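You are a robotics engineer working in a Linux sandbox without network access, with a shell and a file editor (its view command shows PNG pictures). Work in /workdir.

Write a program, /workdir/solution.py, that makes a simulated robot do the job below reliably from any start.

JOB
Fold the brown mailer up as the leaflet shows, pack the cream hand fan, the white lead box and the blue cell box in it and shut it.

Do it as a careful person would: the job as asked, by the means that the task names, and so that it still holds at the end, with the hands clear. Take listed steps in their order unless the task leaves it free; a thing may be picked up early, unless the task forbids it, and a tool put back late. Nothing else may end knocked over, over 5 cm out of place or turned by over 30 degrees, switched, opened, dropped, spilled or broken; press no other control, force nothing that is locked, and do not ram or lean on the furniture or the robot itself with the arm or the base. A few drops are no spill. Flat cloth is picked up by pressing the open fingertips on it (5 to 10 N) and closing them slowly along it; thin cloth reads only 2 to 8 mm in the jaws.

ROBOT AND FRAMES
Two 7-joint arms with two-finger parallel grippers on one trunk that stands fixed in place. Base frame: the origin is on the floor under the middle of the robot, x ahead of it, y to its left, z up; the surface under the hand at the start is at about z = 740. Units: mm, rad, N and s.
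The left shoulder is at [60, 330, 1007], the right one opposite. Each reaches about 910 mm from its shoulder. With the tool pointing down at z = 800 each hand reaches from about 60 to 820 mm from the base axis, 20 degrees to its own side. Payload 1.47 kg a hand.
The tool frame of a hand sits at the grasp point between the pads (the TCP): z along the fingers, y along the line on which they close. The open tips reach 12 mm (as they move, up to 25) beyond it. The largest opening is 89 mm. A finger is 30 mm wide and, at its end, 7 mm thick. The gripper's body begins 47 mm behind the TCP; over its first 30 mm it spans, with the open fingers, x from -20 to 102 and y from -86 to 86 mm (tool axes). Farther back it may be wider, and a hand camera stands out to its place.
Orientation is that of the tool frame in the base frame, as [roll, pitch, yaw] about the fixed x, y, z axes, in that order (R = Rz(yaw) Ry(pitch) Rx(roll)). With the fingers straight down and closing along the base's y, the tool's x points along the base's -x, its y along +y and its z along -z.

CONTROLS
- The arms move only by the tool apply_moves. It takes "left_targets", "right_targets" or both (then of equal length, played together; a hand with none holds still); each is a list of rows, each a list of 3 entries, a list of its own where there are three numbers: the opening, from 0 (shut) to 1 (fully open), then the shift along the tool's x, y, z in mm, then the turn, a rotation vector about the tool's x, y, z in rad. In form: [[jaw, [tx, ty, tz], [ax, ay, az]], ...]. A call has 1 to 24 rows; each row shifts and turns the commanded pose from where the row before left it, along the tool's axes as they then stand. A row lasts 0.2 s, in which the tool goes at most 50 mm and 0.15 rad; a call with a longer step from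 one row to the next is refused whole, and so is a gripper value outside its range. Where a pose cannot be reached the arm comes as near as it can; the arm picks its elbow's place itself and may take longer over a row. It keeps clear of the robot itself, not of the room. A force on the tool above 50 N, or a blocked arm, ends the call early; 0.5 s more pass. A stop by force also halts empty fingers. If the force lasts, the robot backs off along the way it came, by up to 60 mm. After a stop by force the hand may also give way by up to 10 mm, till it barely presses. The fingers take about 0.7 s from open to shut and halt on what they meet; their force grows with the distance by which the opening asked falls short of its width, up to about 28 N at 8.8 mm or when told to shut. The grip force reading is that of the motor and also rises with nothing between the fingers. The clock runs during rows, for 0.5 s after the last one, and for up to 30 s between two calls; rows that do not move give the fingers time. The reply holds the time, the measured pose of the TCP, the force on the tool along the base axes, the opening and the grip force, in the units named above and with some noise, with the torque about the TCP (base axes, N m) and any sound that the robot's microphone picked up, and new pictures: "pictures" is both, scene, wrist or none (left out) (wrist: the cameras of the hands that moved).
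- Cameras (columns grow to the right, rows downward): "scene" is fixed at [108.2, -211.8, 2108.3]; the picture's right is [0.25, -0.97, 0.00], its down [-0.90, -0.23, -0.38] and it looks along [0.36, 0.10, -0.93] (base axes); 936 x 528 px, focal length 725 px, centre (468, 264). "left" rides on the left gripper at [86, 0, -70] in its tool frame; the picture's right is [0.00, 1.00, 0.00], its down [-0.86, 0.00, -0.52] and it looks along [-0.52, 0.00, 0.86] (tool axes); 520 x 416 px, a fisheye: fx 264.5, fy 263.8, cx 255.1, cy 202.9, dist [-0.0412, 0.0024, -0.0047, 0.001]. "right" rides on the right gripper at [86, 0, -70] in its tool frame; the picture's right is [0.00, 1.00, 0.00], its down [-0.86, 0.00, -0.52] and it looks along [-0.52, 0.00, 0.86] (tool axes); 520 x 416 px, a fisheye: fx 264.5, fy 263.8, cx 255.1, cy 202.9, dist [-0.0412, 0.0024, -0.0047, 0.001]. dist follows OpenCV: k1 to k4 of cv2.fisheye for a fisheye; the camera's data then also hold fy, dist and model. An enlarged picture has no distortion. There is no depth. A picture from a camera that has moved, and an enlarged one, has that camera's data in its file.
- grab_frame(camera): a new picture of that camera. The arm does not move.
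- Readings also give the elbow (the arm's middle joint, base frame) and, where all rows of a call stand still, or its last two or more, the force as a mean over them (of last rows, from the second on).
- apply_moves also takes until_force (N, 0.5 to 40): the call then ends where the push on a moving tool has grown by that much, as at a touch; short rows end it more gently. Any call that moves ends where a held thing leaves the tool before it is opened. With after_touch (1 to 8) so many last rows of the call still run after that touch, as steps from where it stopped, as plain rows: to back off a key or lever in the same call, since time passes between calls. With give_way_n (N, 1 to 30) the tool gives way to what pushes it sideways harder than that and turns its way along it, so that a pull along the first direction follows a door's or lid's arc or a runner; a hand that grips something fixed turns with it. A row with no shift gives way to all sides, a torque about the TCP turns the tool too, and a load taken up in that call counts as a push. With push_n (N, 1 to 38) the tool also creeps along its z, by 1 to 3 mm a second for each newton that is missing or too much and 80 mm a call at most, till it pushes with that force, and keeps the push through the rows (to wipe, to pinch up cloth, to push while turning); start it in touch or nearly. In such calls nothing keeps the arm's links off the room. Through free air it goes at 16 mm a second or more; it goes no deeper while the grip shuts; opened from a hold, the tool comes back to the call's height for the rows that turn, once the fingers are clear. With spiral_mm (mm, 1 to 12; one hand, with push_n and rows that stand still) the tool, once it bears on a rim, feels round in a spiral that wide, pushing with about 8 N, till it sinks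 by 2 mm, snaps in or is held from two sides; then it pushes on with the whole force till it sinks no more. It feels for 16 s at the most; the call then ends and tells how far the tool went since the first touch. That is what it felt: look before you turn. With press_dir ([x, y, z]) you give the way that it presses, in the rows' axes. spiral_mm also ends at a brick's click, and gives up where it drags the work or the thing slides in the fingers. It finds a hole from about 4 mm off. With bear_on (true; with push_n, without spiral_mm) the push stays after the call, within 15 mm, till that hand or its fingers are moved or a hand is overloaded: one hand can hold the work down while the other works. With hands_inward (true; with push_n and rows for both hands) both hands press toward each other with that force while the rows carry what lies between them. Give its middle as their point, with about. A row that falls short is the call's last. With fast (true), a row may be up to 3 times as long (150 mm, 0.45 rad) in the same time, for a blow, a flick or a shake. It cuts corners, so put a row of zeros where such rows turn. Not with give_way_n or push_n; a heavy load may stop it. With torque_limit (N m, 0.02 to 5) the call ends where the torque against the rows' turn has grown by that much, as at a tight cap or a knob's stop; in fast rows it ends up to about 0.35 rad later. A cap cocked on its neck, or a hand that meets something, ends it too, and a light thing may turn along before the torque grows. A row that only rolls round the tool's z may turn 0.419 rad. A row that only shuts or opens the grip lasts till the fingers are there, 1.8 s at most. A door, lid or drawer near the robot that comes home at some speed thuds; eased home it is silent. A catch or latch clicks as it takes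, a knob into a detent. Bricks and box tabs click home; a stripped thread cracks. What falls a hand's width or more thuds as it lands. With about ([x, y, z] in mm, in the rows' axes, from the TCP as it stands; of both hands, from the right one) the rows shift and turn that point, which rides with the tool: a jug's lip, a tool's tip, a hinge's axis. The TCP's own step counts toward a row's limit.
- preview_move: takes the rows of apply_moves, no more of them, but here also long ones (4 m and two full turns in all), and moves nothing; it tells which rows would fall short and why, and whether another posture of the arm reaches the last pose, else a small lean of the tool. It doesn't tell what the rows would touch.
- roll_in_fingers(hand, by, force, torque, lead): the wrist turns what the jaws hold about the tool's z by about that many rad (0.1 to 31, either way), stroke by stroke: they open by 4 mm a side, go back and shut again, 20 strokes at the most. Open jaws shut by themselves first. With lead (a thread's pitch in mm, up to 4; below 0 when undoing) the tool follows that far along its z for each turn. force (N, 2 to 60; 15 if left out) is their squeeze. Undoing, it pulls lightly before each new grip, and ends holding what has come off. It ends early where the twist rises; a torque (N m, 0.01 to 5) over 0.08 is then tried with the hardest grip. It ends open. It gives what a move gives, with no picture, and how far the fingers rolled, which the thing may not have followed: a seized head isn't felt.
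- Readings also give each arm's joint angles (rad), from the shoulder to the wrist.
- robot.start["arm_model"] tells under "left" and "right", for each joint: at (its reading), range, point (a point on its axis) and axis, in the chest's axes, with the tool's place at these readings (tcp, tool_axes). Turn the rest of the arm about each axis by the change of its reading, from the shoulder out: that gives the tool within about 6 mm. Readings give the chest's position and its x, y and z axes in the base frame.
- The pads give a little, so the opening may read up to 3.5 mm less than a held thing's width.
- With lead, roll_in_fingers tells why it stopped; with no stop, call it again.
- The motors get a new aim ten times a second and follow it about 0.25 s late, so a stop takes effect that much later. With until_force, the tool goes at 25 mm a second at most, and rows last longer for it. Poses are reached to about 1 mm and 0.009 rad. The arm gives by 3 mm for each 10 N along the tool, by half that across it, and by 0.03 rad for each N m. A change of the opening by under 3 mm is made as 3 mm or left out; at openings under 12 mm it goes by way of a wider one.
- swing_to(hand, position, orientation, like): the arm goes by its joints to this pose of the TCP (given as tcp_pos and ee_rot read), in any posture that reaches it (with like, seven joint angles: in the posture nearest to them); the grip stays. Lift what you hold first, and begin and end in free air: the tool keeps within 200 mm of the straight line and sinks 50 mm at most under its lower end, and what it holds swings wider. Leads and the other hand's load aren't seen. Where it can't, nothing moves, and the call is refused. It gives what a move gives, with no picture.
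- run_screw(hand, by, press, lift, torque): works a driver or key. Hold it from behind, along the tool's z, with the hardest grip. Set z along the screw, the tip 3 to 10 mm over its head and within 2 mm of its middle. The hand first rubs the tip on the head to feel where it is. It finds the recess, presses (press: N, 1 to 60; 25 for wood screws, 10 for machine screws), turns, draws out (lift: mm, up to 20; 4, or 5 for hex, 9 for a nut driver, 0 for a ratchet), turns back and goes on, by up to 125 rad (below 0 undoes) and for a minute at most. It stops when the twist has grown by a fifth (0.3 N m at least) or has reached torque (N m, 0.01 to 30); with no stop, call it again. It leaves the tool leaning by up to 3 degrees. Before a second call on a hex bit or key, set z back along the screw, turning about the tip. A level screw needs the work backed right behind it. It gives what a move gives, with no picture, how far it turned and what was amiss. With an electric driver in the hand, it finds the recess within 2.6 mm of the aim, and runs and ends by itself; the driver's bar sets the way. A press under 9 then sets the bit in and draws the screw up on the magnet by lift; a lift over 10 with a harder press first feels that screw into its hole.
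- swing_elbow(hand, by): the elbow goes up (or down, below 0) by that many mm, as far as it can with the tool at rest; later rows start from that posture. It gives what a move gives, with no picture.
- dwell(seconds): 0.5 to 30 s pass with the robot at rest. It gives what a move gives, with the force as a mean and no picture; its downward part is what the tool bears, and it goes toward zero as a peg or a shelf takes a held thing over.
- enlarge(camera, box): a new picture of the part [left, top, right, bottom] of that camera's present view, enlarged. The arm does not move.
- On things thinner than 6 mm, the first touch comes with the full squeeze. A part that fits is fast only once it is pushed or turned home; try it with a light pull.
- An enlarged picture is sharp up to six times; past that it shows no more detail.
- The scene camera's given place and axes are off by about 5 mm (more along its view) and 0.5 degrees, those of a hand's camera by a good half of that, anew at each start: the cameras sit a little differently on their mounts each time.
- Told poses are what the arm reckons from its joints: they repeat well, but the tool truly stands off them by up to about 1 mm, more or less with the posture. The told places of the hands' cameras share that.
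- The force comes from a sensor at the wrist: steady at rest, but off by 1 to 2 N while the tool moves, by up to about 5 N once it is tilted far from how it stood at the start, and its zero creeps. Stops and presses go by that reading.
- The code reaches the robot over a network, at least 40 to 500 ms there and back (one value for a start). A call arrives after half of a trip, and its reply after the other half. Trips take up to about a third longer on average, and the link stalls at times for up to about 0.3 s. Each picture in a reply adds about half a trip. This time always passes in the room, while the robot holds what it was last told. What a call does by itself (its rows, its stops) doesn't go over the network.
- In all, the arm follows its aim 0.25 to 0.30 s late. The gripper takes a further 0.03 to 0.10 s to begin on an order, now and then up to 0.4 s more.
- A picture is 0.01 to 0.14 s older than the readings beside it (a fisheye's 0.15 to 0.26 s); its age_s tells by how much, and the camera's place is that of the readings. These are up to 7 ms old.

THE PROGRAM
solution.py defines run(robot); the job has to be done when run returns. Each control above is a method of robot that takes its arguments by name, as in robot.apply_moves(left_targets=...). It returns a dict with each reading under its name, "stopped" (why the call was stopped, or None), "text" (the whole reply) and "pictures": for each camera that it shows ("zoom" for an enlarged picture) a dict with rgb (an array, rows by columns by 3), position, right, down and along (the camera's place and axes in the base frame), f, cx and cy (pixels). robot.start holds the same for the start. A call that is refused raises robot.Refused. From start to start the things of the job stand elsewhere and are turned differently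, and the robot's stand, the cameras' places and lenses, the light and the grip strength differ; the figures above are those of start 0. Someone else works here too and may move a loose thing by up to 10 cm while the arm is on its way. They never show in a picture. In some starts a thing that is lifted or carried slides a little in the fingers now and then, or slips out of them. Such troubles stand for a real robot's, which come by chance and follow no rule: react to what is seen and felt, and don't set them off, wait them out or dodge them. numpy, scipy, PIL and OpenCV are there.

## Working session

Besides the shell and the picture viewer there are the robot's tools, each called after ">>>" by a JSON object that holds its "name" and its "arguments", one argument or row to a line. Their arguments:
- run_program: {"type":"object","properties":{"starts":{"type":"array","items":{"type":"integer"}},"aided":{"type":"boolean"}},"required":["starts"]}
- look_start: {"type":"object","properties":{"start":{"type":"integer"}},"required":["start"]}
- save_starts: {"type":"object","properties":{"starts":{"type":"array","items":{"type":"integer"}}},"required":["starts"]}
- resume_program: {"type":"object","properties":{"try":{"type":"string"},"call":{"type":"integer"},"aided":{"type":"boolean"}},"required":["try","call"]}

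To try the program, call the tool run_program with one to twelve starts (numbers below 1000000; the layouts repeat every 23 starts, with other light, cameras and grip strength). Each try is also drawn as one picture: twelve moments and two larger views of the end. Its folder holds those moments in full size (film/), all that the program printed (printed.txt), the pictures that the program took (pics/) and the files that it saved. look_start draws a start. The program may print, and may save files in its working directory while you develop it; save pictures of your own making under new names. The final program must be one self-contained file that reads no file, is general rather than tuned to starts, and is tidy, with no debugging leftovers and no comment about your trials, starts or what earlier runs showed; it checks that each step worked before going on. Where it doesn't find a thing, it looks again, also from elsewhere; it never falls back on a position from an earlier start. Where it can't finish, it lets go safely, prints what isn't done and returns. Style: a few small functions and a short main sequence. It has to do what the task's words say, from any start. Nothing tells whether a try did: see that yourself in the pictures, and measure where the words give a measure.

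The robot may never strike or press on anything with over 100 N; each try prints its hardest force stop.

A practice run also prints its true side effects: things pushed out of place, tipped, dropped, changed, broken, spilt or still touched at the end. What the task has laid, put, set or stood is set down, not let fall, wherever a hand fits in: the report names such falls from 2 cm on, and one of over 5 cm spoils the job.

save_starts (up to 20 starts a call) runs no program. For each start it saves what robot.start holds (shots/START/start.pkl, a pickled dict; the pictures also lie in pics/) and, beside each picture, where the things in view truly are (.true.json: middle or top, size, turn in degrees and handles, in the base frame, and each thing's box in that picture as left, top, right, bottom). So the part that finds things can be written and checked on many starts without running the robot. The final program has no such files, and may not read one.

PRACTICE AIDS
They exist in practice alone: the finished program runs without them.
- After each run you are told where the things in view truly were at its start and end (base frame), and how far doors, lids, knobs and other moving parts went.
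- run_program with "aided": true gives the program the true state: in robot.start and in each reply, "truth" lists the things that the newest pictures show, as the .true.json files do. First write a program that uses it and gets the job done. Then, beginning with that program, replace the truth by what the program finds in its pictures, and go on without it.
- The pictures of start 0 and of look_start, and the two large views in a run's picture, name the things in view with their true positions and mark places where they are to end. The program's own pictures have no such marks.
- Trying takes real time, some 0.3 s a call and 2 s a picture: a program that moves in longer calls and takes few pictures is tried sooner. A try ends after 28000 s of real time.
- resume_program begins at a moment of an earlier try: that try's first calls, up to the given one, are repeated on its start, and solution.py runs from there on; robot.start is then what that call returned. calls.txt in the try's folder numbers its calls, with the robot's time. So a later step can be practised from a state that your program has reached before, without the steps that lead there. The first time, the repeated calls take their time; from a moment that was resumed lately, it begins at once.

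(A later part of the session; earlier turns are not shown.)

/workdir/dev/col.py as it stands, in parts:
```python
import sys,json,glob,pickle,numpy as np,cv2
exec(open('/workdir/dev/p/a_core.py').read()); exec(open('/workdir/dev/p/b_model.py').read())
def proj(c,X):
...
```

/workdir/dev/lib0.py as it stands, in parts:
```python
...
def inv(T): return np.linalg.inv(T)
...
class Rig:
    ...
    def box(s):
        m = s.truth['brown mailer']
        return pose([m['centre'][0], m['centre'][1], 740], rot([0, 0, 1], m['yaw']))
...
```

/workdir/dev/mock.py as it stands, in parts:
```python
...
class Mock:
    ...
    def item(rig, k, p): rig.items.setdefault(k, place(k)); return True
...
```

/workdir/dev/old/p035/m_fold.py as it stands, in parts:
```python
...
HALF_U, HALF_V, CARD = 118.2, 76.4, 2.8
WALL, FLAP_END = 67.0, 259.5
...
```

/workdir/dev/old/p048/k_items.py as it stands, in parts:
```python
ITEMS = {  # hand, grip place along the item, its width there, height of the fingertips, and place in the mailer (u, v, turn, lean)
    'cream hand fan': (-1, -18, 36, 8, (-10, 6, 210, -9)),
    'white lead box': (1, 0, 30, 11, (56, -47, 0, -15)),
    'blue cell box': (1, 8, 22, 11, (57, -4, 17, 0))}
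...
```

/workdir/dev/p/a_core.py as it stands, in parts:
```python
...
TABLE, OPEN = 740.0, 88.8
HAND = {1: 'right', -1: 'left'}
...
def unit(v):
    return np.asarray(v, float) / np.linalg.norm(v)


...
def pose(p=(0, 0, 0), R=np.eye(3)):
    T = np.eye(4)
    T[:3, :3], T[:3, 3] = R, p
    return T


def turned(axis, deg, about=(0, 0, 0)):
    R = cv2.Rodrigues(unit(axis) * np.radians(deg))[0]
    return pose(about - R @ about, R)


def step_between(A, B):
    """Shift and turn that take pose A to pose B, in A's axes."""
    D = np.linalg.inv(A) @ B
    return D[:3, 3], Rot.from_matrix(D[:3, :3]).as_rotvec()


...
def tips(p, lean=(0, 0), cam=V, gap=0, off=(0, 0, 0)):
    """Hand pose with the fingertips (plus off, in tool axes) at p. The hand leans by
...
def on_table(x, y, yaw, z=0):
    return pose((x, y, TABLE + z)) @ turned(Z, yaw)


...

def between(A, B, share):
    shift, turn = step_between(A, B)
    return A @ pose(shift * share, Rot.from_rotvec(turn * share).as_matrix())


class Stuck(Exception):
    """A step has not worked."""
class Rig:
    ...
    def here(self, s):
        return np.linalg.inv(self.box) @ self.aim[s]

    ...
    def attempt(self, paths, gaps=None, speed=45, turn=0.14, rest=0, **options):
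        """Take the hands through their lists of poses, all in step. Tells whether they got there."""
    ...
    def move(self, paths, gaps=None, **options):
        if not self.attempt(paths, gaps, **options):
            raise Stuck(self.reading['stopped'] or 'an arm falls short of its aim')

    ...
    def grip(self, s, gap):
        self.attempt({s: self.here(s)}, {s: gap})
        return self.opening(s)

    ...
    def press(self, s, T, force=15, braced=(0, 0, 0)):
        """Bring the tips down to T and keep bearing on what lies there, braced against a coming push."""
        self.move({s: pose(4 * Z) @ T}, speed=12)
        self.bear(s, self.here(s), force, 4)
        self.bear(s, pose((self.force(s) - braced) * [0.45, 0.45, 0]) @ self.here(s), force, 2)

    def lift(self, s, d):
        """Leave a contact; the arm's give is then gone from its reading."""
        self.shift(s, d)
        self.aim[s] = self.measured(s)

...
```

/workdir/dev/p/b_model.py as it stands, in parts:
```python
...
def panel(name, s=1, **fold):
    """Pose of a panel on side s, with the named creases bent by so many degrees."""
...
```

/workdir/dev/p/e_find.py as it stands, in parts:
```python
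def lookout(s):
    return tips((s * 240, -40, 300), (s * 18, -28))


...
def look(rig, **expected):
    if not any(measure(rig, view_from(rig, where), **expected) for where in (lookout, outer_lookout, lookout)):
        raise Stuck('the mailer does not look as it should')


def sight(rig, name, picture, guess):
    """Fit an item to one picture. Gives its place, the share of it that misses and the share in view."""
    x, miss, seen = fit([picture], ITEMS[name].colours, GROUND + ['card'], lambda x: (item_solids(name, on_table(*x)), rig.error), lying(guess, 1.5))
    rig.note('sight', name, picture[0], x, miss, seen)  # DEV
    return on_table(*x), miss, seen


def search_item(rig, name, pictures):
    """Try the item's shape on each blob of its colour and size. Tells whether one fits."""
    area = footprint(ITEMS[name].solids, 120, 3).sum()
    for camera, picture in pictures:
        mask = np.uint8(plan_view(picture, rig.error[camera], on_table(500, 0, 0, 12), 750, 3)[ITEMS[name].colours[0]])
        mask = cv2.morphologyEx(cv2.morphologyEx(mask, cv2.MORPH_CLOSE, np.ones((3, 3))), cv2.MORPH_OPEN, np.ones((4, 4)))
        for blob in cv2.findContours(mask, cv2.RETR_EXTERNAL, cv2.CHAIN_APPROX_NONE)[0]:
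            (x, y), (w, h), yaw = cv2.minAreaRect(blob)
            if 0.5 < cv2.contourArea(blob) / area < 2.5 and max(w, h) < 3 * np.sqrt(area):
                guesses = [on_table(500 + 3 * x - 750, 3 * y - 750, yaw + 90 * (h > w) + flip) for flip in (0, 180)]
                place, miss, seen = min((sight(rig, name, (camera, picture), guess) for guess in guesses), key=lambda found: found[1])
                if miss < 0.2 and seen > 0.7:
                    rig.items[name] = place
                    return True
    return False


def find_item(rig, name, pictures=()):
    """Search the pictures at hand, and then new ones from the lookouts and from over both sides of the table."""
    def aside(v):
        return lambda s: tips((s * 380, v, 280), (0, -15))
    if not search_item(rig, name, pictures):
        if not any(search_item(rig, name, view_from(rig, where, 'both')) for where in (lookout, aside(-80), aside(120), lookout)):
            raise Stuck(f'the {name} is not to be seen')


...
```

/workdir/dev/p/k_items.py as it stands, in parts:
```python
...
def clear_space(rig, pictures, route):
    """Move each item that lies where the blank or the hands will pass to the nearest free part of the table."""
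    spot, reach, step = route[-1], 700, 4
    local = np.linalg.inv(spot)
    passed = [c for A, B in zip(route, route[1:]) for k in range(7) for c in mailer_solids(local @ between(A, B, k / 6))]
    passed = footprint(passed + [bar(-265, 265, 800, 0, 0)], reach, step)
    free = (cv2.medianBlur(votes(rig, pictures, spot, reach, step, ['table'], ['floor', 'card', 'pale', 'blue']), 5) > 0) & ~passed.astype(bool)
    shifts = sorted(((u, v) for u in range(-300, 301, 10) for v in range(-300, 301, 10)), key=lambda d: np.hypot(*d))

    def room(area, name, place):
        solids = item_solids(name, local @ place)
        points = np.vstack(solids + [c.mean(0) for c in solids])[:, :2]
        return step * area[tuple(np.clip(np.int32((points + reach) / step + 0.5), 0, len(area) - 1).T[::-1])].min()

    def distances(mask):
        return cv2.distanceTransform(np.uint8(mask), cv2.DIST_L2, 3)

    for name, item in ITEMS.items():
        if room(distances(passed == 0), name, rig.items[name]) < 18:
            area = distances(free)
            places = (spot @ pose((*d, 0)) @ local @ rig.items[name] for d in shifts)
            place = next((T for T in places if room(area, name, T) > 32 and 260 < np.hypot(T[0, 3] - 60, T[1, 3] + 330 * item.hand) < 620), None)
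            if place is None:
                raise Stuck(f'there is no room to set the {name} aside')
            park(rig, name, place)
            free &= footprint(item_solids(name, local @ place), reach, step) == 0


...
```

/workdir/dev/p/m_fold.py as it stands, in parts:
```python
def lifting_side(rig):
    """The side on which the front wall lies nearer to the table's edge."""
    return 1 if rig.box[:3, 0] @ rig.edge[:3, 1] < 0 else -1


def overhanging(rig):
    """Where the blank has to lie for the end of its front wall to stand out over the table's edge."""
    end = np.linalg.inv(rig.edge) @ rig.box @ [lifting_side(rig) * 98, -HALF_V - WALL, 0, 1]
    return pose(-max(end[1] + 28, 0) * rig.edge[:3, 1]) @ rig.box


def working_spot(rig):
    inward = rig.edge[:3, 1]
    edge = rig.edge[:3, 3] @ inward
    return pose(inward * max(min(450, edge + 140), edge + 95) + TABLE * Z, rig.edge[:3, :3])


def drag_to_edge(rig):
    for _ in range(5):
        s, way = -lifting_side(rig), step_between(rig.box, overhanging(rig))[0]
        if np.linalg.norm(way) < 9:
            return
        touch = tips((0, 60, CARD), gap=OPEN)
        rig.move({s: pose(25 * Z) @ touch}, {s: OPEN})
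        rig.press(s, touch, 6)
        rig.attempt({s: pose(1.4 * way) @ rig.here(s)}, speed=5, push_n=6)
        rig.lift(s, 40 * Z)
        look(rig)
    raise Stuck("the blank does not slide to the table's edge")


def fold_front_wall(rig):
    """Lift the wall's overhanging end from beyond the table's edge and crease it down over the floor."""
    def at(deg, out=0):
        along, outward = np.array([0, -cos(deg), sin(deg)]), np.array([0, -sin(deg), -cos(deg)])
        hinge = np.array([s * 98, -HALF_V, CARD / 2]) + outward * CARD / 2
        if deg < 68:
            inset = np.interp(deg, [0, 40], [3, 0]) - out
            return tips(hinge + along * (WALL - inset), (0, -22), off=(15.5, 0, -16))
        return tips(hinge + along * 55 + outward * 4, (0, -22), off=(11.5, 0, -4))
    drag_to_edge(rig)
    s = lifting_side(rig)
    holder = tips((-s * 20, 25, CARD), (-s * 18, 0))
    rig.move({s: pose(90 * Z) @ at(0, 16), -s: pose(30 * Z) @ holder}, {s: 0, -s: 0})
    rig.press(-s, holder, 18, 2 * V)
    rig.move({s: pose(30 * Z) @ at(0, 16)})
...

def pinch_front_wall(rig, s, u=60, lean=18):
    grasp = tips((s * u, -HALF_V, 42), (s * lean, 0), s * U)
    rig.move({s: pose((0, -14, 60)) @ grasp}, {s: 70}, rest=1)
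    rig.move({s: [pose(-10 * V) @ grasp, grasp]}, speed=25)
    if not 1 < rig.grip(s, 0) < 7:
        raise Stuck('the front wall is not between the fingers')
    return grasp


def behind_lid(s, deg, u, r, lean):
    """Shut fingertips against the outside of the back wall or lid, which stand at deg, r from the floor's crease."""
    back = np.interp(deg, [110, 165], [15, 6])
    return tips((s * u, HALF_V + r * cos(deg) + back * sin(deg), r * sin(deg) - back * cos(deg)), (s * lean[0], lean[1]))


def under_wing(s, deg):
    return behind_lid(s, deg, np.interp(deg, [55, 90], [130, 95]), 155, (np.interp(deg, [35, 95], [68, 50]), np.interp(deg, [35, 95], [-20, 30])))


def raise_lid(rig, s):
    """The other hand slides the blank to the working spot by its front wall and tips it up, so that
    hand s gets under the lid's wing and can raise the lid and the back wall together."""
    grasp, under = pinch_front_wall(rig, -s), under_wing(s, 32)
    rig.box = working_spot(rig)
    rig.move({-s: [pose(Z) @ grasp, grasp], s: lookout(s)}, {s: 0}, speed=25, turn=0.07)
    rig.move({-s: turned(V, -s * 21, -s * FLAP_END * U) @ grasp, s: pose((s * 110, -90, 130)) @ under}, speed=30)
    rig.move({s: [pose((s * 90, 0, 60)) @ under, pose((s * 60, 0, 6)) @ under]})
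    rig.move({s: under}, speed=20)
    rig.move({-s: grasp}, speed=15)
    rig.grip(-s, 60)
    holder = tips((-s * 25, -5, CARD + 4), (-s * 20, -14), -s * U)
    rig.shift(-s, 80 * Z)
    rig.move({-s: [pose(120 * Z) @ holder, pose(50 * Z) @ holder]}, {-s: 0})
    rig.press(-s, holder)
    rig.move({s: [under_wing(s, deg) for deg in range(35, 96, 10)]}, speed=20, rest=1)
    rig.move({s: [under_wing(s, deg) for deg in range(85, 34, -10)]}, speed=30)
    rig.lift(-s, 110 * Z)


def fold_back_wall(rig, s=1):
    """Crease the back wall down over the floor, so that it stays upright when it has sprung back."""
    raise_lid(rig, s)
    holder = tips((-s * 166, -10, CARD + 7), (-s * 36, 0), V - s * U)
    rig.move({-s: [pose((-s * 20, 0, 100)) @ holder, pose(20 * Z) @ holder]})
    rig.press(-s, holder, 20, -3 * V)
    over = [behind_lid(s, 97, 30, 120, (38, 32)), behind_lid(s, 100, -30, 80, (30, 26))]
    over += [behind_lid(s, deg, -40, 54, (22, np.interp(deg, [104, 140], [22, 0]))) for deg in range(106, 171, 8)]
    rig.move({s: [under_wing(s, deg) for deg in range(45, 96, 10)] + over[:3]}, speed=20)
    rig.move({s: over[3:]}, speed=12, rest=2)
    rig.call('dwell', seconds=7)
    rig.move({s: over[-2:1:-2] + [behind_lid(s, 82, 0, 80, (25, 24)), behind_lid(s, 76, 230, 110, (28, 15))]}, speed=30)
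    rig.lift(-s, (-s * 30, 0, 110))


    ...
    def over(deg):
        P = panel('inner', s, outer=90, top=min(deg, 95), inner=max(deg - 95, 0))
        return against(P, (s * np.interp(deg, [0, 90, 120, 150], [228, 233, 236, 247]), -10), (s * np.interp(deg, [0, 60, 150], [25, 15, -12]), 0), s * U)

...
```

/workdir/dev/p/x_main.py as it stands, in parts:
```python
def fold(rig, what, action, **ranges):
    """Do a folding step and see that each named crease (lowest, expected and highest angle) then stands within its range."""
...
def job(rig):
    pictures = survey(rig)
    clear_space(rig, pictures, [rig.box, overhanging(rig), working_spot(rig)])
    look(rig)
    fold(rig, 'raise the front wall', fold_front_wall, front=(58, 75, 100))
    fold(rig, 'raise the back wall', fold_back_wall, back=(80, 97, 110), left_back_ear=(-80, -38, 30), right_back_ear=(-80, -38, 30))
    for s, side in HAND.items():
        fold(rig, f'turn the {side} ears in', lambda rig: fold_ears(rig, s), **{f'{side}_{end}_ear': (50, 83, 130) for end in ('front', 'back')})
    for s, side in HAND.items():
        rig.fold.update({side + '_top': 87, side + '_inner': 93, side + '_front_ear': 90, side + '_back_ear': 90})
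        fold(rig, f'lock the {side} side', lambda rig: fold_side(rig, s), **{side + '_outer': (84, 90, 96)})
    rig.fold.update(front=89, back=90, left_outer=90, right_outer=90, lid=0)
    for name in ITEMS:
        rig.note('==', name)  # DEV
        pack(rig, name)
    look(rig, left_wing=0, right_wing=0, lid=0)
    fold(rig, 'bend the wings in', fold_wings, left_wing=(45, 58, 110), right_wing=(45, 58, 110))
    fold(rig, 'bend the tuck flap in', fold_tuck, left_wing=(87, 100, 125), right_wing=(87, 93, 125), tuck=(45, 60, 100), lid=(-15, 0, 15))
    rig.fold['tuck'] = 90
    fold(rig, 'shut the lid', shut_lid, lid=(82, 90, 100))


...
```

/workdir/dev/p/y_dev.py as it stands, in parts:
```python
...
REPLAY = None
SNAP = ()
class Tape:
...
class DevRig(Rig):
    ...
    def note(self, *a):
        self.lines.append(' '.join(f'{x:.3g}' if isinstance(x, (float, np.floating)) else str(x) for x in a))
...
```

View /workdir/dev/sheet.png

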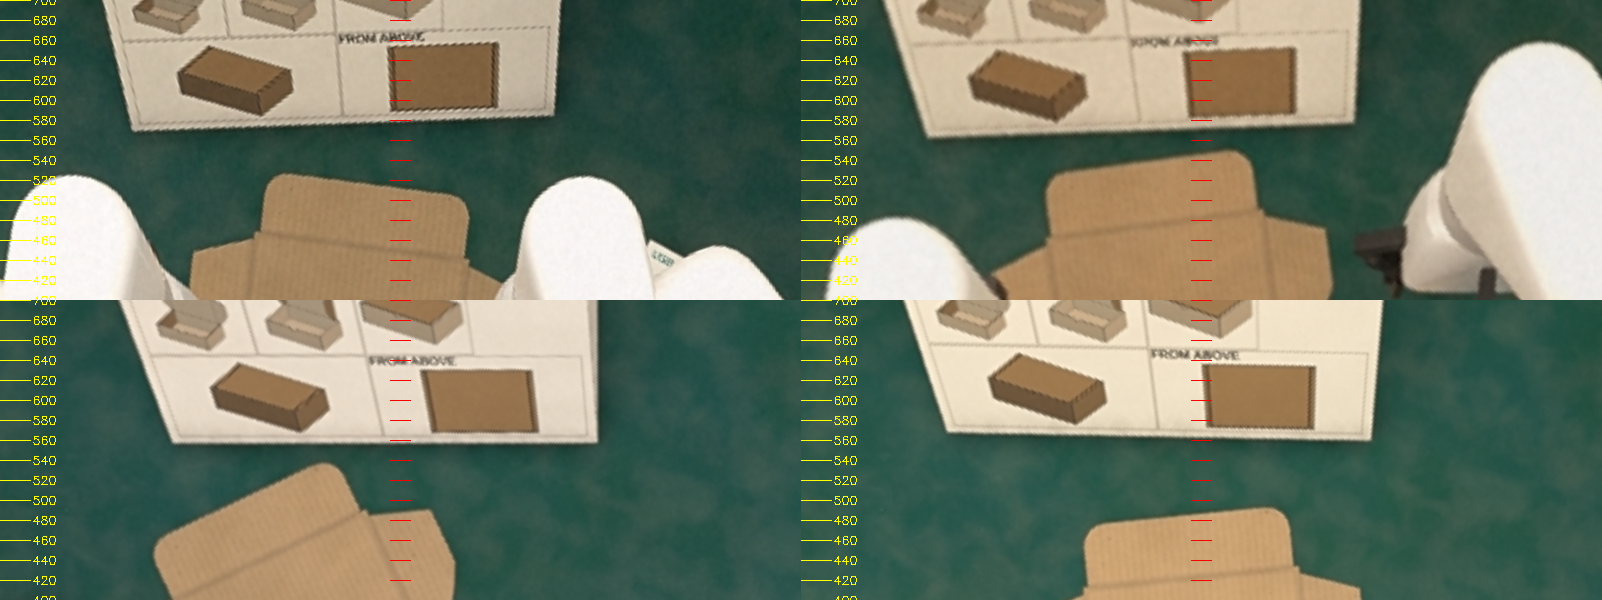

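```bash
cd /workdir; python3 - <<'E'
p='dev/p/m_fold.py'; s=open(p).read()
a=s.index('def overhanging'); b=s.index('def pinch_front_wall')
s=s[:a]+'''def overhanging(rig):
    """Where the blank has to lie for a finger to get under the end of its front wall, past the table's
    edge and at an easy distance from the lifting arm's shoulder."""
    s, (along, inward) = lifting_side(rig), rig.edge[:3, :2].T
    end = np.linalg.inv(rig.edge) @ rig.box @ [s * 98, -HALF_V - WALL, 0, 1]
    place = pose(-(end[1] + 12 + 15 * abs(rig.box[:3, 0] @ inward)) * inward) @ rig.box
    while from_shoulder(s, place @ pose((s * 98, -205, 0))) < 365:
        place = pose(-s * 2 * along) @ place
    return place


def working_spot(rig):
    inward = rig.edge[:3, 1]
    edge = rig.edge[:3, 3] @ inward
    return pose(inward * np.clip(450, edge + 95, edge + 175) + TABLE * Z, rig.edge[:3, :3])


def drag_to_edge(rig):
    for _ in range(7):
        s, way = -lifting_side(rig), step_between(rig.box, overhanging(rig))[0]
        if abs(rig.edge[:3, 1] @ rig.box[:3, :3] @ way) < 4 and np.linalg.norm(way) < 15:
            return
        touch = tips((0, 60, CARD), gap=OPEN)
        rig.move({s: pose(25 * Z) @ touch}, {s: OPEN})
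        rig.press(s, touch, 6)
        rig.note('drag', way)  # DEV
        rig.attempt({s: pose(1.4 * way + 2 * unit(way)) @ rig.here(s)}, speed=5, push_n=6)
        rig.lift(s, 40 * Z)
        look(rig)
    raise Stuck("the blank does not slide to the table's edge")


def fold_front_wall(rig):
    """One finger of the open hand dips past the table's edge, lifts the wall and creases it down over the floor."""
    def at(deg, out=0):
        tip_on = deg > 72
        p = panel('front', front=deg) @ [s * 98, -HALF_V - WALL + 10 * tip_on + np.interp(deg, [0, 40], [3, 0]) - out, 0, 1]
        return tips(p[:3], (0, -18), -s * U, OPEN, (0, -s * OPEN / 2, 0 if tip_on else -10))
    drag_to_edge(rig)
    s = lifting_side(rig)
    holder, beyond = tips((-s * 55, 15, CARD), (-s * 18, 0)), at(0, 7)
    rig.move({s: pose(70 * Z) @ beyond @ pose(-25 * Z), -s: pose(30 * Z) @ holder}, {s: OPEN, -s: 0})
    rig.press(-s, holder, 18, 2 * V)
    rig.move({s: beyond @ pose(-25 * Z)})
    rig.move({s: beyond}, speed=5, until_force=5)
    rig.move({s: [at(deg) for deg in range(0, 41, 5)]}, speed=8)
    rig.move({s: [at(deg) for deg in range(48, 121, 8)]}, speed=12)
    rig.move({s: [at(deg) for deg in range(124, 153, 4)]}, rest=2)
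    rig.move({s: [at(deg) for deg in range(132, 59, -20)] + [pose(60 * Z) @ at(60)]})
    rig.lift(-s, 110 * Z)


'''+s[b:]
s=s.replace("rig.move({s: over[3:]}, speed=12, rest=2)","rig.move({s: over[3:]}, speed=5, rest=2)")
open(p,'w').write(s)
p='dev/p/a_core.py'; s=open(p).read()
s=s.replace('''def between(A''','''def from_shoulder(s, T):
    return np.hypot(T[0, 3] - 60, T[1, 3] + 330 * s)


def between(A''')
open(p,'w').write(s)
p='dev/p/k_items.py'; s=open(p).read()
s=s.replace("260 < np.hypot(T[0, 3] - 60, T[1, 3] + 330 * item.hand) < 620","260 < from_shoulder(item.hand, T) < 620")
open(p,'w').write(s)
p='dev/p/e_find.py'; s=open(p).read()
a=s.index("            if 0.5 < cv2.contourArea"); b=s.index("def find_item")
s=s[:a]+'''            guess = on_table(500 + 3 * x - 750, 3 * y - 750, yaw + 90 * (h > w))
            if 0.5 < cv2.contourArea(blob) / area < 2.5 and max(w, h) < 3 * np.sqrt(area) and from_shoulder(ITEMS[name].hand, guess) < 900:
                for flip in (0, 180)[:len(ITEMS[name].solids)]:
                    place, miss, seen = sight(rig, name, (camera, picture), guess @ turned(Z, flip))
                    if miss < 0.18 * seen ** 2:
                        rig.items[name] = place
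                        return True
    return False


'''+s[b:]
open(p,'w').write(s)
p='dev/p/y_dev.py'; s=open(p).read()
s=s.replace("SNAP = ()","SNAP = ('fold_front_wall',)")
open(p,'w').write(s)
E
dev/mk; cd dev; python3 mock.py 1 10 2 3 9 20 22
```

```text
1 200 468s 244 calls 3 parked {'pinch_front_wall:637 l J4': 2, 'fold_ears:705 r J4': 3, 'fold_ears:706 r J4': 5, 'fold_ears:705 l J4': 3, 'fold_ears:706 l J4': 5, 'pack:569 l J7': 2, 'set_down:512 l J7': 14, 'set_down:516 l J7': 1, 'pack:570 l J7': 5, 'pack:572 l J7': 3} 
10 200 456s 236 calls 2 parked {'fold_ears:705 r J4': 3, 'fold_ears:706 r J4': 5, 'fold_ears:705 l J4': 3, 'fold_ears:706 l J4': 5, 'pack:569 l J7': 2, 'set_down:512 l J7': 14, 'set_down:516 l J7': 1, 'pack:570 l J7': 5, 'pack:572 l J7': 3} 
2 300 438s 226 calls 1 parked {} 
3 300 449s 235 calls 2 parked {} 
9 300 460s 236 calls 2 parked {} 
20 300 451s 236 calls 2 parked {} 
22 300 475s 246 calls 3 parked {} 
```

```bash
cd /workdir; python3 - <<'E'
p='dev/p/m_fold.py'; s=open(p).read()
s=s.replace('''def working_spot(rig):
    inward = rig.edge[:3, 1]
    edge = rig.edge[:3, 3] @ inward
    return pose(inward * np.clip(450, edge + 95, edge + 175) + TABLE * Z, rig.edge[:3, :3])
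''','''def working_spot(rig, deepest=175):
    """The place within easy reach of both arms, no further from the edge than the flat lid has room for."""
    inward = rig.edge[:3, 1]
    edge = rig.edge[:3, 3] @ inward
    return pose(inward * np.clip(450, edge + 95, edge + deepest) + TABLE * Z, rig.edge[:3, :3])
''')
s=s.replace('''def behind_lid(''','''def slide(rig, s, place):
    """Slide the mailer to a place by its front wall. The hand keeps its grip."""
    grasp = pinch_front_wall(rig, s)
    rig.box = place
    rig.move({s: [pose(Z) @ grasp, grasp], -s: lookout(-s)}, speed=25, turn=0.07)
    return grasp


def centre(rig):
    spot = working_spot(rig, 270)
    shift, turn = step_between(rig.box, spot)
    if np.linalg.norm(shift) > 30 or abs(turn[2]) > 0.15:
        slide(rig, -1, spot)
        rig.grip(-1, 50)
        rig.lift(-1, 90 * Z)
        look(rig, front=rig.fold['front'])


def behind_lid(''')
s=s.replace('''    grasp, under = pinch_front_wall(rig, -s), under_wing(s, 32)
    rig.box = working_spot(rig)
    rig.move({-s: [pose(Z) @ grasp, grasp], s: lookout(s)}, {s: 0}, speed=25, turn=0.07)
    rig.move({-s: turned(V, -s * 21, -s * FLAP_END * U) @ grasp, s: pose((s * 110, -90, 130)) @ under}, speed=30)''','''    grasp, under = slide(rig, -s, working_spot(rig)), under_wing(s, 32)
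    rig.move({-s: turned(V, -s * 21, -s * FLAP_END * U) @ grasp, s: pose((s * 110, -90, 130)) @ under}, {s: 0}, speed=30)''')
open(p,'w').write(s)
p='dev/p/x_main.py'; s=open(p).read()
s=s.replace('''    for s, side in HAND.items():
        fold(rig, f'turn''','''    centre(rig)
    for s, side in HAND.items():
        fold(rig, f'turn''')
s=s.replace("working_spot(rig)])","working_spot(rig), working_spot(rig, 270)])")
open(p,'w').write(s)
E
dev/mk; cd dev; python3 mock.py 1
```

```text
1 200 482s 253 calls 3 parked {'pinch_front_wall:638 l J4': 2} 
```

>>> {"name": "run_program", "arguments": {
  "starts": [1,8,15,6],
  "aided": true
}}

```text
start 1: the program ran to its end; ended at 217 s after 114 calls; force stops 0; side effects: none; picture: runs/053_start1/film.png
truly, at the start (base frame, mm): brown mailer middle [350.0, 66.0, 741.0], turned -97.0 degrees; cream hand fan middle [414.0, 423.0, 761.0], turned -58.0 degrees; brown mailer inside top [354.0, 66.0, 743.0], turned -97.0 degrees; white lead box middle [612.0, -282.0, 750.0], turned -119.0 degrees; blue cell box middle [356.0, -295.0, 751.0], turned -147.0 degrees; brown mailer right back ear middle [440.0, -96.0, 741.0], turned to 0.0 degrees (shut 90.0, open 0.0); brown mailer right wall top middle [326.0, -122.0, 741.0], turned to 0.0 degrees (shut 90.0, open 0.0); brown mailer right lid wing middle [553.0, -93.0, 741.0], turned to 0.0 degrees (shut 90.0, open 0.0); brown mailer right outer wall middle [331.0, -85.0, 741.0], turned to 0.0 degrees (shut 90.0, open 0.0); brown mailer right inner wall middle [322.0, -159.0, 741.0], turned to 0.0 degrees (shut 90.0, open 0.0); brown mailer left back ear middle [476.0, 201.0, 741.0], turned to 0.0 degrees (shut 90.0, open 0.0); brown mailer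 left outer wall middle [368.0, 217.0, 741.0], turned to 0.0 degrees (shut 90.0, open 0.0); brown mailer left wall top middle [373.0, 255.0, 741.0], turned to 0.0 degrees (shut 90.0, open 0.0); brown mailer back wall middle [459.0, 53.0, 741.0], turned to -0.0 degrees (shut 90.0, open 0.0); brown mailer left inner wall middle [377.0, 291.0, 741.0], turned to 0.0 degrees (shut 90.0, open 0.0); brown mailer left lid wing middle [586.0, 171.0, 741.0], turned to 0.0 degrees (shut 90.0, open 0.0)
truly, at the end (base frame, mm): brown mailer middle [451.0, -3.0, 741.0], turned -91.0 degrees; cream hand fan middle [566.0, 402.0, 761.0], turned -58.0 degrees; brown mailer inside top [455.0, -3.0, 743.0], turned -91.0 degrees; white lead box middle [670.0, -348.0, 750.0], turned -119.0 degrees; blue cell box middle [396.0, -374.0, 751.0], turned -147.0 degrees; brown mailer left lid wing middle [527.0, 129.0, 887.0], turned to 1.2 degrees (shut 90.0, open 0.0); brown mailer right lid wing middle [522.0, -136.0, 887.0], turned to 6.6 degrees (shut 90.0, open 0.0); brown mailer tuck flap middle [525.0, -3.0, 990.0], turned to -0.0 degrees (shut 90.0, open 0.0); brown mailer left front ear middle [366.0, 148.0, 773.0], turned to 0.3 degrees (shut 90.0, open 0.0); brown mailer right front ear middle [361.0, -151.0, 772.0], turned to -0.9 degrees (shut 90.0, open 0.0); brown mailer left inner wall middle [453.0, 224.0, 743.0], turned to 0.9 degrees (shut 90.0, open 0.0); brown mailer right inner wall middle [448.0, -229.0, 742.0], turned to 0.0 degrees (shut 90.0, open 0.0); brown mailer left wall top middle [453.0, 187.0, 742.0], turned to 0.9 degrees (shut 90.0, open 0.0); brown mailer lid middle [526.0, -3.0, 884.0], turned to 0.2 degrees (shut 90.0, open 0.0); brown mailer right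 wall top middle [448.0, -192.0, 742.0], turned to 0.0 degrees (shut 90.0, open 0.0); brown mailer left outer wall middle [452.0, 150.0, 742.0], turned to 0.0 degrees (shut 90.0, open 0.0)
truly, parts that move: brown mailer right back ear turns from 90 (shut) to 0 (open) degrees: 0 at the start, -70.8 to 0.1 on the way, -36 at the end; brown mailer right wall top turns from 90 (shut) to 0 (open) degrees: 0 at the start, 0 to 0 on the way, 0 at the end; brown mailer right lid wing turns from 90 (shut) to 0 (open) degrees: 0 at the start, 0 to 23.7 on the way, 6.6 at the end; brown mailer right outer wall turns from 90 (shut) to 0 (open) degrees: 0 at the start, -0.1 to 0.1 on the way, 0 at the end; brown mailer right inner wall turns from 90 (shut) to 0 (open) degrees: 0 at the start, 0 to 0 on the way, 0 at the end; brown mailer left back ear turns from 90 (shut) to 0 (open) degrees: 0 at the start, -70.8 to 1 on the way, -36.1 at the end; brown mailer left outer wall turns from 90 (shut) to 0 (open) degrees: 0 at the start, -0.1 to 1.7 on the way, 0 at the end; brown mailer left wall top turns from 90 (shut) to 0 (open) degrees: 0 at the start, 0 to 4.9 on the way, 0.9 at the end
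Not done: the mailer does not look as it should
['== raise the back wall'] 282s real

start 8: the program ran to its end; ended at 535 s after 239 calls; force stops 0; side effects: none; picture: runs/053_start8/film.png
truly, at the start (base frame, mm): brown mailer middle [519.0, -93.0, 741.0], turned -119.0 degrees; cream hand fan middle [526.0, 274.0, 761.0], turned -70.0 degrees; brown mailer inside top [523.0, -95.0, 743.0], turned -119.0 degrees; white lead box middle [515.0, -429.0, 750.0], turned -136.0 degrees; blue cell box middle [635.0, -452.0, 751.0], turned -173.0 degrees; brown mailer front wall middle [423.0, -39.0, 741.0], turned to 0.0 degrees (shut 90.0, open 0.0); brown mailer left front ear middle [497.0, 91.0, 741.0], turned to -0.0 degrees (shut 90.0, open 0.0); brown mailer right front ear middle [351.0, -170.0, 741.0], turned to -0.0 degrees (shut 90.0, open 0.0); brown mailer left outer wall middle [594.0, 40.0, 741.0], turned to 0.0 degrees (shut 90.0, open 0.0); brown mailer left wall top middle [612.0, 73.0, 741.0], turned to 0.0 degrees (shut 90.0, open 0.0); brown mailer left inner wall middle [630.0, 105.0, 741.0], turned to 0.0 degrees (shut 90.0, open 0.0); brown mailer right outer wall middle [445.0, -226.0, 741.0], turned to 0.0 degrees (shut 90.0, open 0.0); brown mailer back wall middle [616.0, -147.0, 741.0], turned to -0.0 degrees (shut 90.0, open 0.0); brown mailer right wall top middle [427.0, -259.0, 741.0], turned to 0.0 degrees (shut 90.0, open 0.0)
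truly, at the end (base frame, mm): brown mailer middle [454.0, -1.0, 741.0], turned -90.0 degrees; brown mailer inside top [458.0, -1.0, 743.0], turned -90.0 degrees; brown mailer right wall top middle [453.0, -116.0, 810.0], turned to 85.8 degrees (shut 90.0, open 0.0); brown mailer left wall top middle [455.0, 114.0, 810.0], turned to 87.1 degrees (shut 90.0, open 0.0); brown mailer right lid wing middle [451.0, -106.0, 784.0], turned to 93.3 degrees (shut 90.0, open 0.0); brown mailer right front ear middle [411.0, -116.0, 775.0], turned to 89.6 degrees (shut 90.0, open 0.0); brown mailer left lid wing middle [453.0, 100.0, 785.0], turned to 103.0 degrees (shut 90.0, open 0.0); brown mailer right outer wall middle [453.0, -120.0, 776.0], turned to 89.6 degrees (shut 90.0, open 0.0); brown mailer left front ear middle [413.0, 114.0, 775.0], turned to 89.6 degrees (shut 90.0, open 0.0); brown mailer left outer wall middle [455.0, 118.0, 776.0], turned to 89.6 degrees (shut 90.0, open 0.0); brown mailer right inner wall middle [453.0, -112.0, 776.0], turned to 93.6 degrees (shut 90.0, open 0.0); brown mailer left inner wall middle [455.0, 110.0, 776.0], turned to 92.3 degrees (shut 90.0, open 0.0); brown mailer right back ear middle [494.0, -116.0, 774.0], turned to 89.7 degrees (shut 90.0, open 0.0); brown mailer left back ear middle [496.0, 114.0, 774.0], turned to 89.7 degrees (shut 90.0, open 0.0); brown mailer lid middle [455.0, -1.0, 810.0], turned to 88.4 degrees (shut 90.0, open 0.0); brown mailer tuck flap middle [380.0, 0.0, 780.0], turned to 91.2 degrees (shut 90.0, open 0.0)
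truly, parts that move: brown mailer front wall turns from 90 (shut) to 0 (open) degrees: 0 at the start, 0 to 140.6 on the way, 89.3 at the end; brown mailer left front ear turns from 90 (shut) to 0 (open) degrees: -0 at the start, -11.4 to 158.6 on the way, 89.6 at the end; brown mailer right front ear turns from 90 (shut) to 0 (open) degrees: -0 at the start, -11.4 to 159.5 on the way, 89.6 at the end; brown mailer left outer wall turns from 90 (shut) to 0 (open) degrees: 0 at the start, -0.1 to 90.2 on the way, 89.6 at the end; brown mailer left wall top turns from 90 (shut) to 0 (open) degrees: 0 at the start, 0 to 99 on the way, 87.1 at the end; brown mailer left inner wall turns from 90 (shut) to 0 (open) degrees: 0 at the start, 0 to 108 on the way, 92.3 at the end; brown mailer right outer wall turns from 90 (shut) to 0 (open) degrees: 0 at the start, -0.1 to 90 on the way, 89.6 at the end; brown mailer back wall turns from 90 (shut) to 0 (open) degrees: -0 at the start, -0 to 161.1 on the way, 91.1 at the end
['== shut the lid'] 764s real

start 15: the program ran to its end; ended at 507 s after 226 calls; force stops 0; side effects: none; picture: runs/053_start15/film.png
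truly, at the start (base frame, mm): brown mailer middle [504.0, 82.0, 741.0], turned -60.0 degrees; cream hand fan middle [625.0, 415.0, 761.0], turned -80.0 degrees; brown mailer inside top [507.0, 84.0, 743.0], turned -60.0 degrees; white lead box middle [623.0, -355.0, 750.0], turned 81.0 degrees; blue cell box middle [631.0, -221.0, 751.0], turned 114.0 degrees; brown mailer left wall top middle [407.0, 246.0, 741.0], turned to 0.0 degrees (shut 90.0, open 0.0); brown mailer left outer wall middle [426.0, 214.0, 741.0], turned to 0.0 degrees (shut 90.0, open 0.0); brown mailer left inner wall middle [389.0, 278.0, 741.0], turned to 0.0 degrees (shut 90.0, open 0.0); brown mailer left back ear middle [522.0, 267.0, 741.0], turned to 0.0 degrees (shut 90.0, open 0.0); brown mailer right front ear middle [486.0, -102.0, 741.0], turned to -0.0 degrees (shut 90.0, open 0.0); brown mailer left front ear middle [334.0, 156.0, 741.0], turned to -0.0 degrees (shut 90.0, open 0.0); brown mailer back wall middle [599.0, 138.0, 741.0], turned to -0.0 degrees (shut 90.0, open 0.0); brown mailer right outer wall middle [581.0, -49.0, 741.0], turned to 0.0 degrees (shut 90.0, open 0.0); brown mailer front wall middle [409.0, 26.0, 741.0], turned to 0.0 degrees (shut 90.0, open 0.0); brown mailer right wall top middle [600.0, -81.0, 741.0], turned to 0.0 degrees (shut 90.0, open 0.0); brown mailer left lid wing middle [627.0, 309.0, 741.0], turned to 0.0 degrees (shut 90.0, open 0.0)
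truly, at the end (base frame, mm): brown mailer middle [449.0, 5.0, 741.0], turned -91.0 degrees; cream hand fan middle [449.0, 14.0, 764.0], turned 34.0 degrees; white lead box middle [393.0, -48.0, 753.0], turned 88.0 degrees; blue cell box middle [441.0, -49.0, 754.0], turned 106.0 degrees; brown mailer right wall top middle [447.0, -110.0, 810.0], turned to 85.7 degrees (shut 90.0, open 0.0); brown mailer left wall top middle [451.0, 120.0, 810.0], turned to 85.7 degrees (shut 90.0, open 0.0); brown mailer right lid wing middle [445.0, -100.0, 784.0], turned to 93.4 degrees (shut 90.0, open 0.0); brown mailer right front ear middle [405.0, -110.0, 775.0], turned to 89.6 degrees (shut 90.0, open 0.0); brown mailer right outer wall middle [447.0, -114.0, 776.0], turned to 89.6 degrees (shut 90.0, open 0.0); brown mailer left lid wing middle [448.0, 106.0, 785.0], turned to 102.9 degrees (shut 90.0, open 0.0); brown mailer left front ear middle [409.0, 121.0, 775.0], turned to 89.6 degrees (shut 90.0, open 0.0); brown mailer right inner wall middle [447.0, -106.0, 776.0], turned to 93.7 degrees (shut 90.0, open 0.0); brown mailer left outer wall middle [451.0, 123.0, 776.0], turned to 89.6 degrees (shut 90.0, open 0.0); brown mailer left inner wall middle [451.0, 116.0, 776.0], turned to 93.6 degrees (shut 90.0, open 0.0); brown mailer right back ear middle [488.0, -111.0, 774.0], turned to 89.7 degrees (shut 90.0, open 0.0); brown mailer left back ear middle [491.0, 119.0, 774.0], turned to 89.7 degrees (shut 90.0, open 0.0)
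truly, parts that move: brown mailer left wall top turns from 90 (shut) to 0 (open) degrees: 0 at the start, 0 to 98.9 on the way, 85.7 at the end; brown mailer left outer wall turns from 90 (shut) to 0 (open) degrees: 0 at the start, -0.1 to 90 on the way, 89.6 at the end; brown mailer left inner wall turns from 90 (shut) to 0 (open) degrees: 0 at the start, 0 to 107.8 on the way, 93.6 at the end; brown mailer left back ear turns from 90 (shut) to 0 (open) degrees: 0 at the start, -74.6 to 156.9 on the way, 89.7 at the end; brown mailer right front ear turns from 90 (shut) to 0 (open) degrees: -0 at the start, -17.4 to 160.7 on the way, 89.6 at the end; brown mailer left front ear turns from 90 (shut) to 0 (open) degrees: -0 at the start, -17.4 to 158.3 on the way, 89.6 at the end; brown mailer back wall turns from 90 (shut) to 0 (open) degrees: -0 at the start, -0 to 161.1 on the way, 91.1 at the end; brown mailer right outer wall turns from 90 (shut) to 0 (open) degrees: 0 at the start, -0.1 to 90 on the way, 89.6 at the end
['== shut the lid'] 709s real

start 6: the program ran to its end; ended at 89 s after 54 calls; force stops 0; side effects: mailer is still touched; mailer front is still touched; picture: runs/053_start6/film.png
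truly, at the start (base frame, mm): brown mailer middle [530.0, -21.0, 741.0], turned -84.0 degrees; cream hand fan middle [668.0, 297.0, 761.0], turned -102.0 degrees; brown mailer inside top [534.0, -20.0, 743.0], turned -84.0 degrees; white lead box middle [662.0, -371.0, 750.0], turned 111.0 degrees; blue cell box middle [692.0, -220.0, 751.0], turned -122.0 degrees; brown mailer left front ear middle [407.0, 118.0, 741.0], turned to -0.0 degrees (shut 90.0, open 0.0); brown mailer left outer wall middle [515.0, 131.0, 741.0], turned to 0.0 degrees (shut 90.0, open 0.0); brown mailer left wall top middle [511.0, 168.0, 741.0], turned to 0.0 degrees (shut 90.0, open 0.0); brown mailer left inner wall middle [508.0, 205.0, 741.0], turned to 0.0 degrees (shut 90.0, open 0.0); brown mailer front wall middle [420.0, -32.0, 741.0], turned to 0.0 degrees (shut 90.0, open 0.0); brown mailer left back ear middle [624.0, 139.0, 741.0], turned to 0.0 degrees (shut 90.0, open 0.0); brown mailer back wall middle [640.0, -10.0, 741.0], turned to -0.0 degrees (shut 90.0, open 0.0); brown mailer right front ear middle [436.0, -181.0, 741.0], turned to -0.0 degrees (shut 90.0, open 0.0); brown mailer right outer wall middle [545.0, -172.0, 741.0], turned to 0.0 degrees (shut 90.0, open 0.0); brown mailer right wall top middle [549.0, -210.0, 741.0], turned to 0.0 degrees (shut 90.0, open 0.0); brown mailer right inner wall middle [552.0, -246.0, 741.0], turned to 0.0 degrees (shut 90.0, open 0.0)
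truly, at the end (base frame, mm): brown mailer middle [542.0, -19.0, 741.0], turned -85.0 degrees; cream hand fan middle [639.0, 432.0, 761.0], turned -102.0 degrees; brown mailer inside top [546.0, -18.0, 743.0], turned -85.0 degrees; white lead box middle [662.0, -371.0, 750.0], turned 111.0 degrees; blue cell box middle [573.0, -361.0, 751.0], turned -123.0 degrees; brown mailer left front ear middle [427.0, 122.0, 759.0], turned to -0.0 degrees (shut 90.0, open 0.0); brown mailer right outer wall middle [554.0, -171.0, 741.0], turned to 0.0 degrees (shut 90.0, open 0.0); brown mailer front wall middle [438.0, -27.0, 760.0], turned to 33.1 degrees (shut 90.0, open 0.0); brown mailer back wall middle [653.0, -10.0, 741.0], turned to 0.0 degrees (shut 90.0, open 0.0); brown mailer left outer wall middle [530.0, 133.0, 742.0], turned to 0.0 degrees (shut 90.0, open 0.0); brown mailer right back ear middle [663.0, -159.0, 742.0], turned to 0.0 degrees (shut 90.0, open 0.0); brown mailer right wall top middle [557.0, -208.0, 742.0], turned to 0.0 degrees (shut 90.0, open 0.0); brown mailer left wall top middle [527.0, 171.0, 742.0], turned to -0.0 degrees (shut 90.0, open 0.0); brown mailer right front ear middle [451.0, -176.0, 759.0], turned to 0.0 degrees (shut 90.0, open 0.0); brown mailer right inner wall middle [560.0, -245.0, 742.0], turned to -0.0 degrees (shut 90.0, open 0.0); brown mailer left inner wall middle [524.0, 207.0, 742.0], turned to -0.0 degrees (shut 90.0, open 0.0)
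truly, parts that move: brown mailer left front ear turns from 90 (shut) to 0 (open) degrees: -0 at the start, -0 to -0 on the way, -0 at the end; brown mailer left outer wall turns from 90 (shut) to 0 (open) degrees: 0 at the start, 0 to 0 on the way, 0 at the end; brown mailer left wall top turns from 90 (shut) to 0 (open) degrees: 0 at the start, 0 to 0 on the way, -0 at the end; brown mailer left inner wall turns from 90 (shut) to 0 (open) degrees: 0 at the start, 0 to 0 on the way, -0 at the end; brown mailer front wall turns from 90 (shut) to 0 (open) degrees: 0 at the start, 0 to 33.1 on the way, 33.1 at the end; brown mailer left back ear turns from 90 (shut) to 0 (open) degrees: 0 at the start, 0 to 0 on the way, 0 at the end; brown mailer back wall turns from 90 (shut) to 0 (open) degrees: -0 at the start, -0 to -0 on the way, 0 at the end; brown mailer right front ear turns from 90 (shut) to 0 (open) degrees: -0 at the start, -0 to -0 on the way, 0 at the end
Not done: an arm falls short of its aim
['== raise the front wall'] 113s real
```

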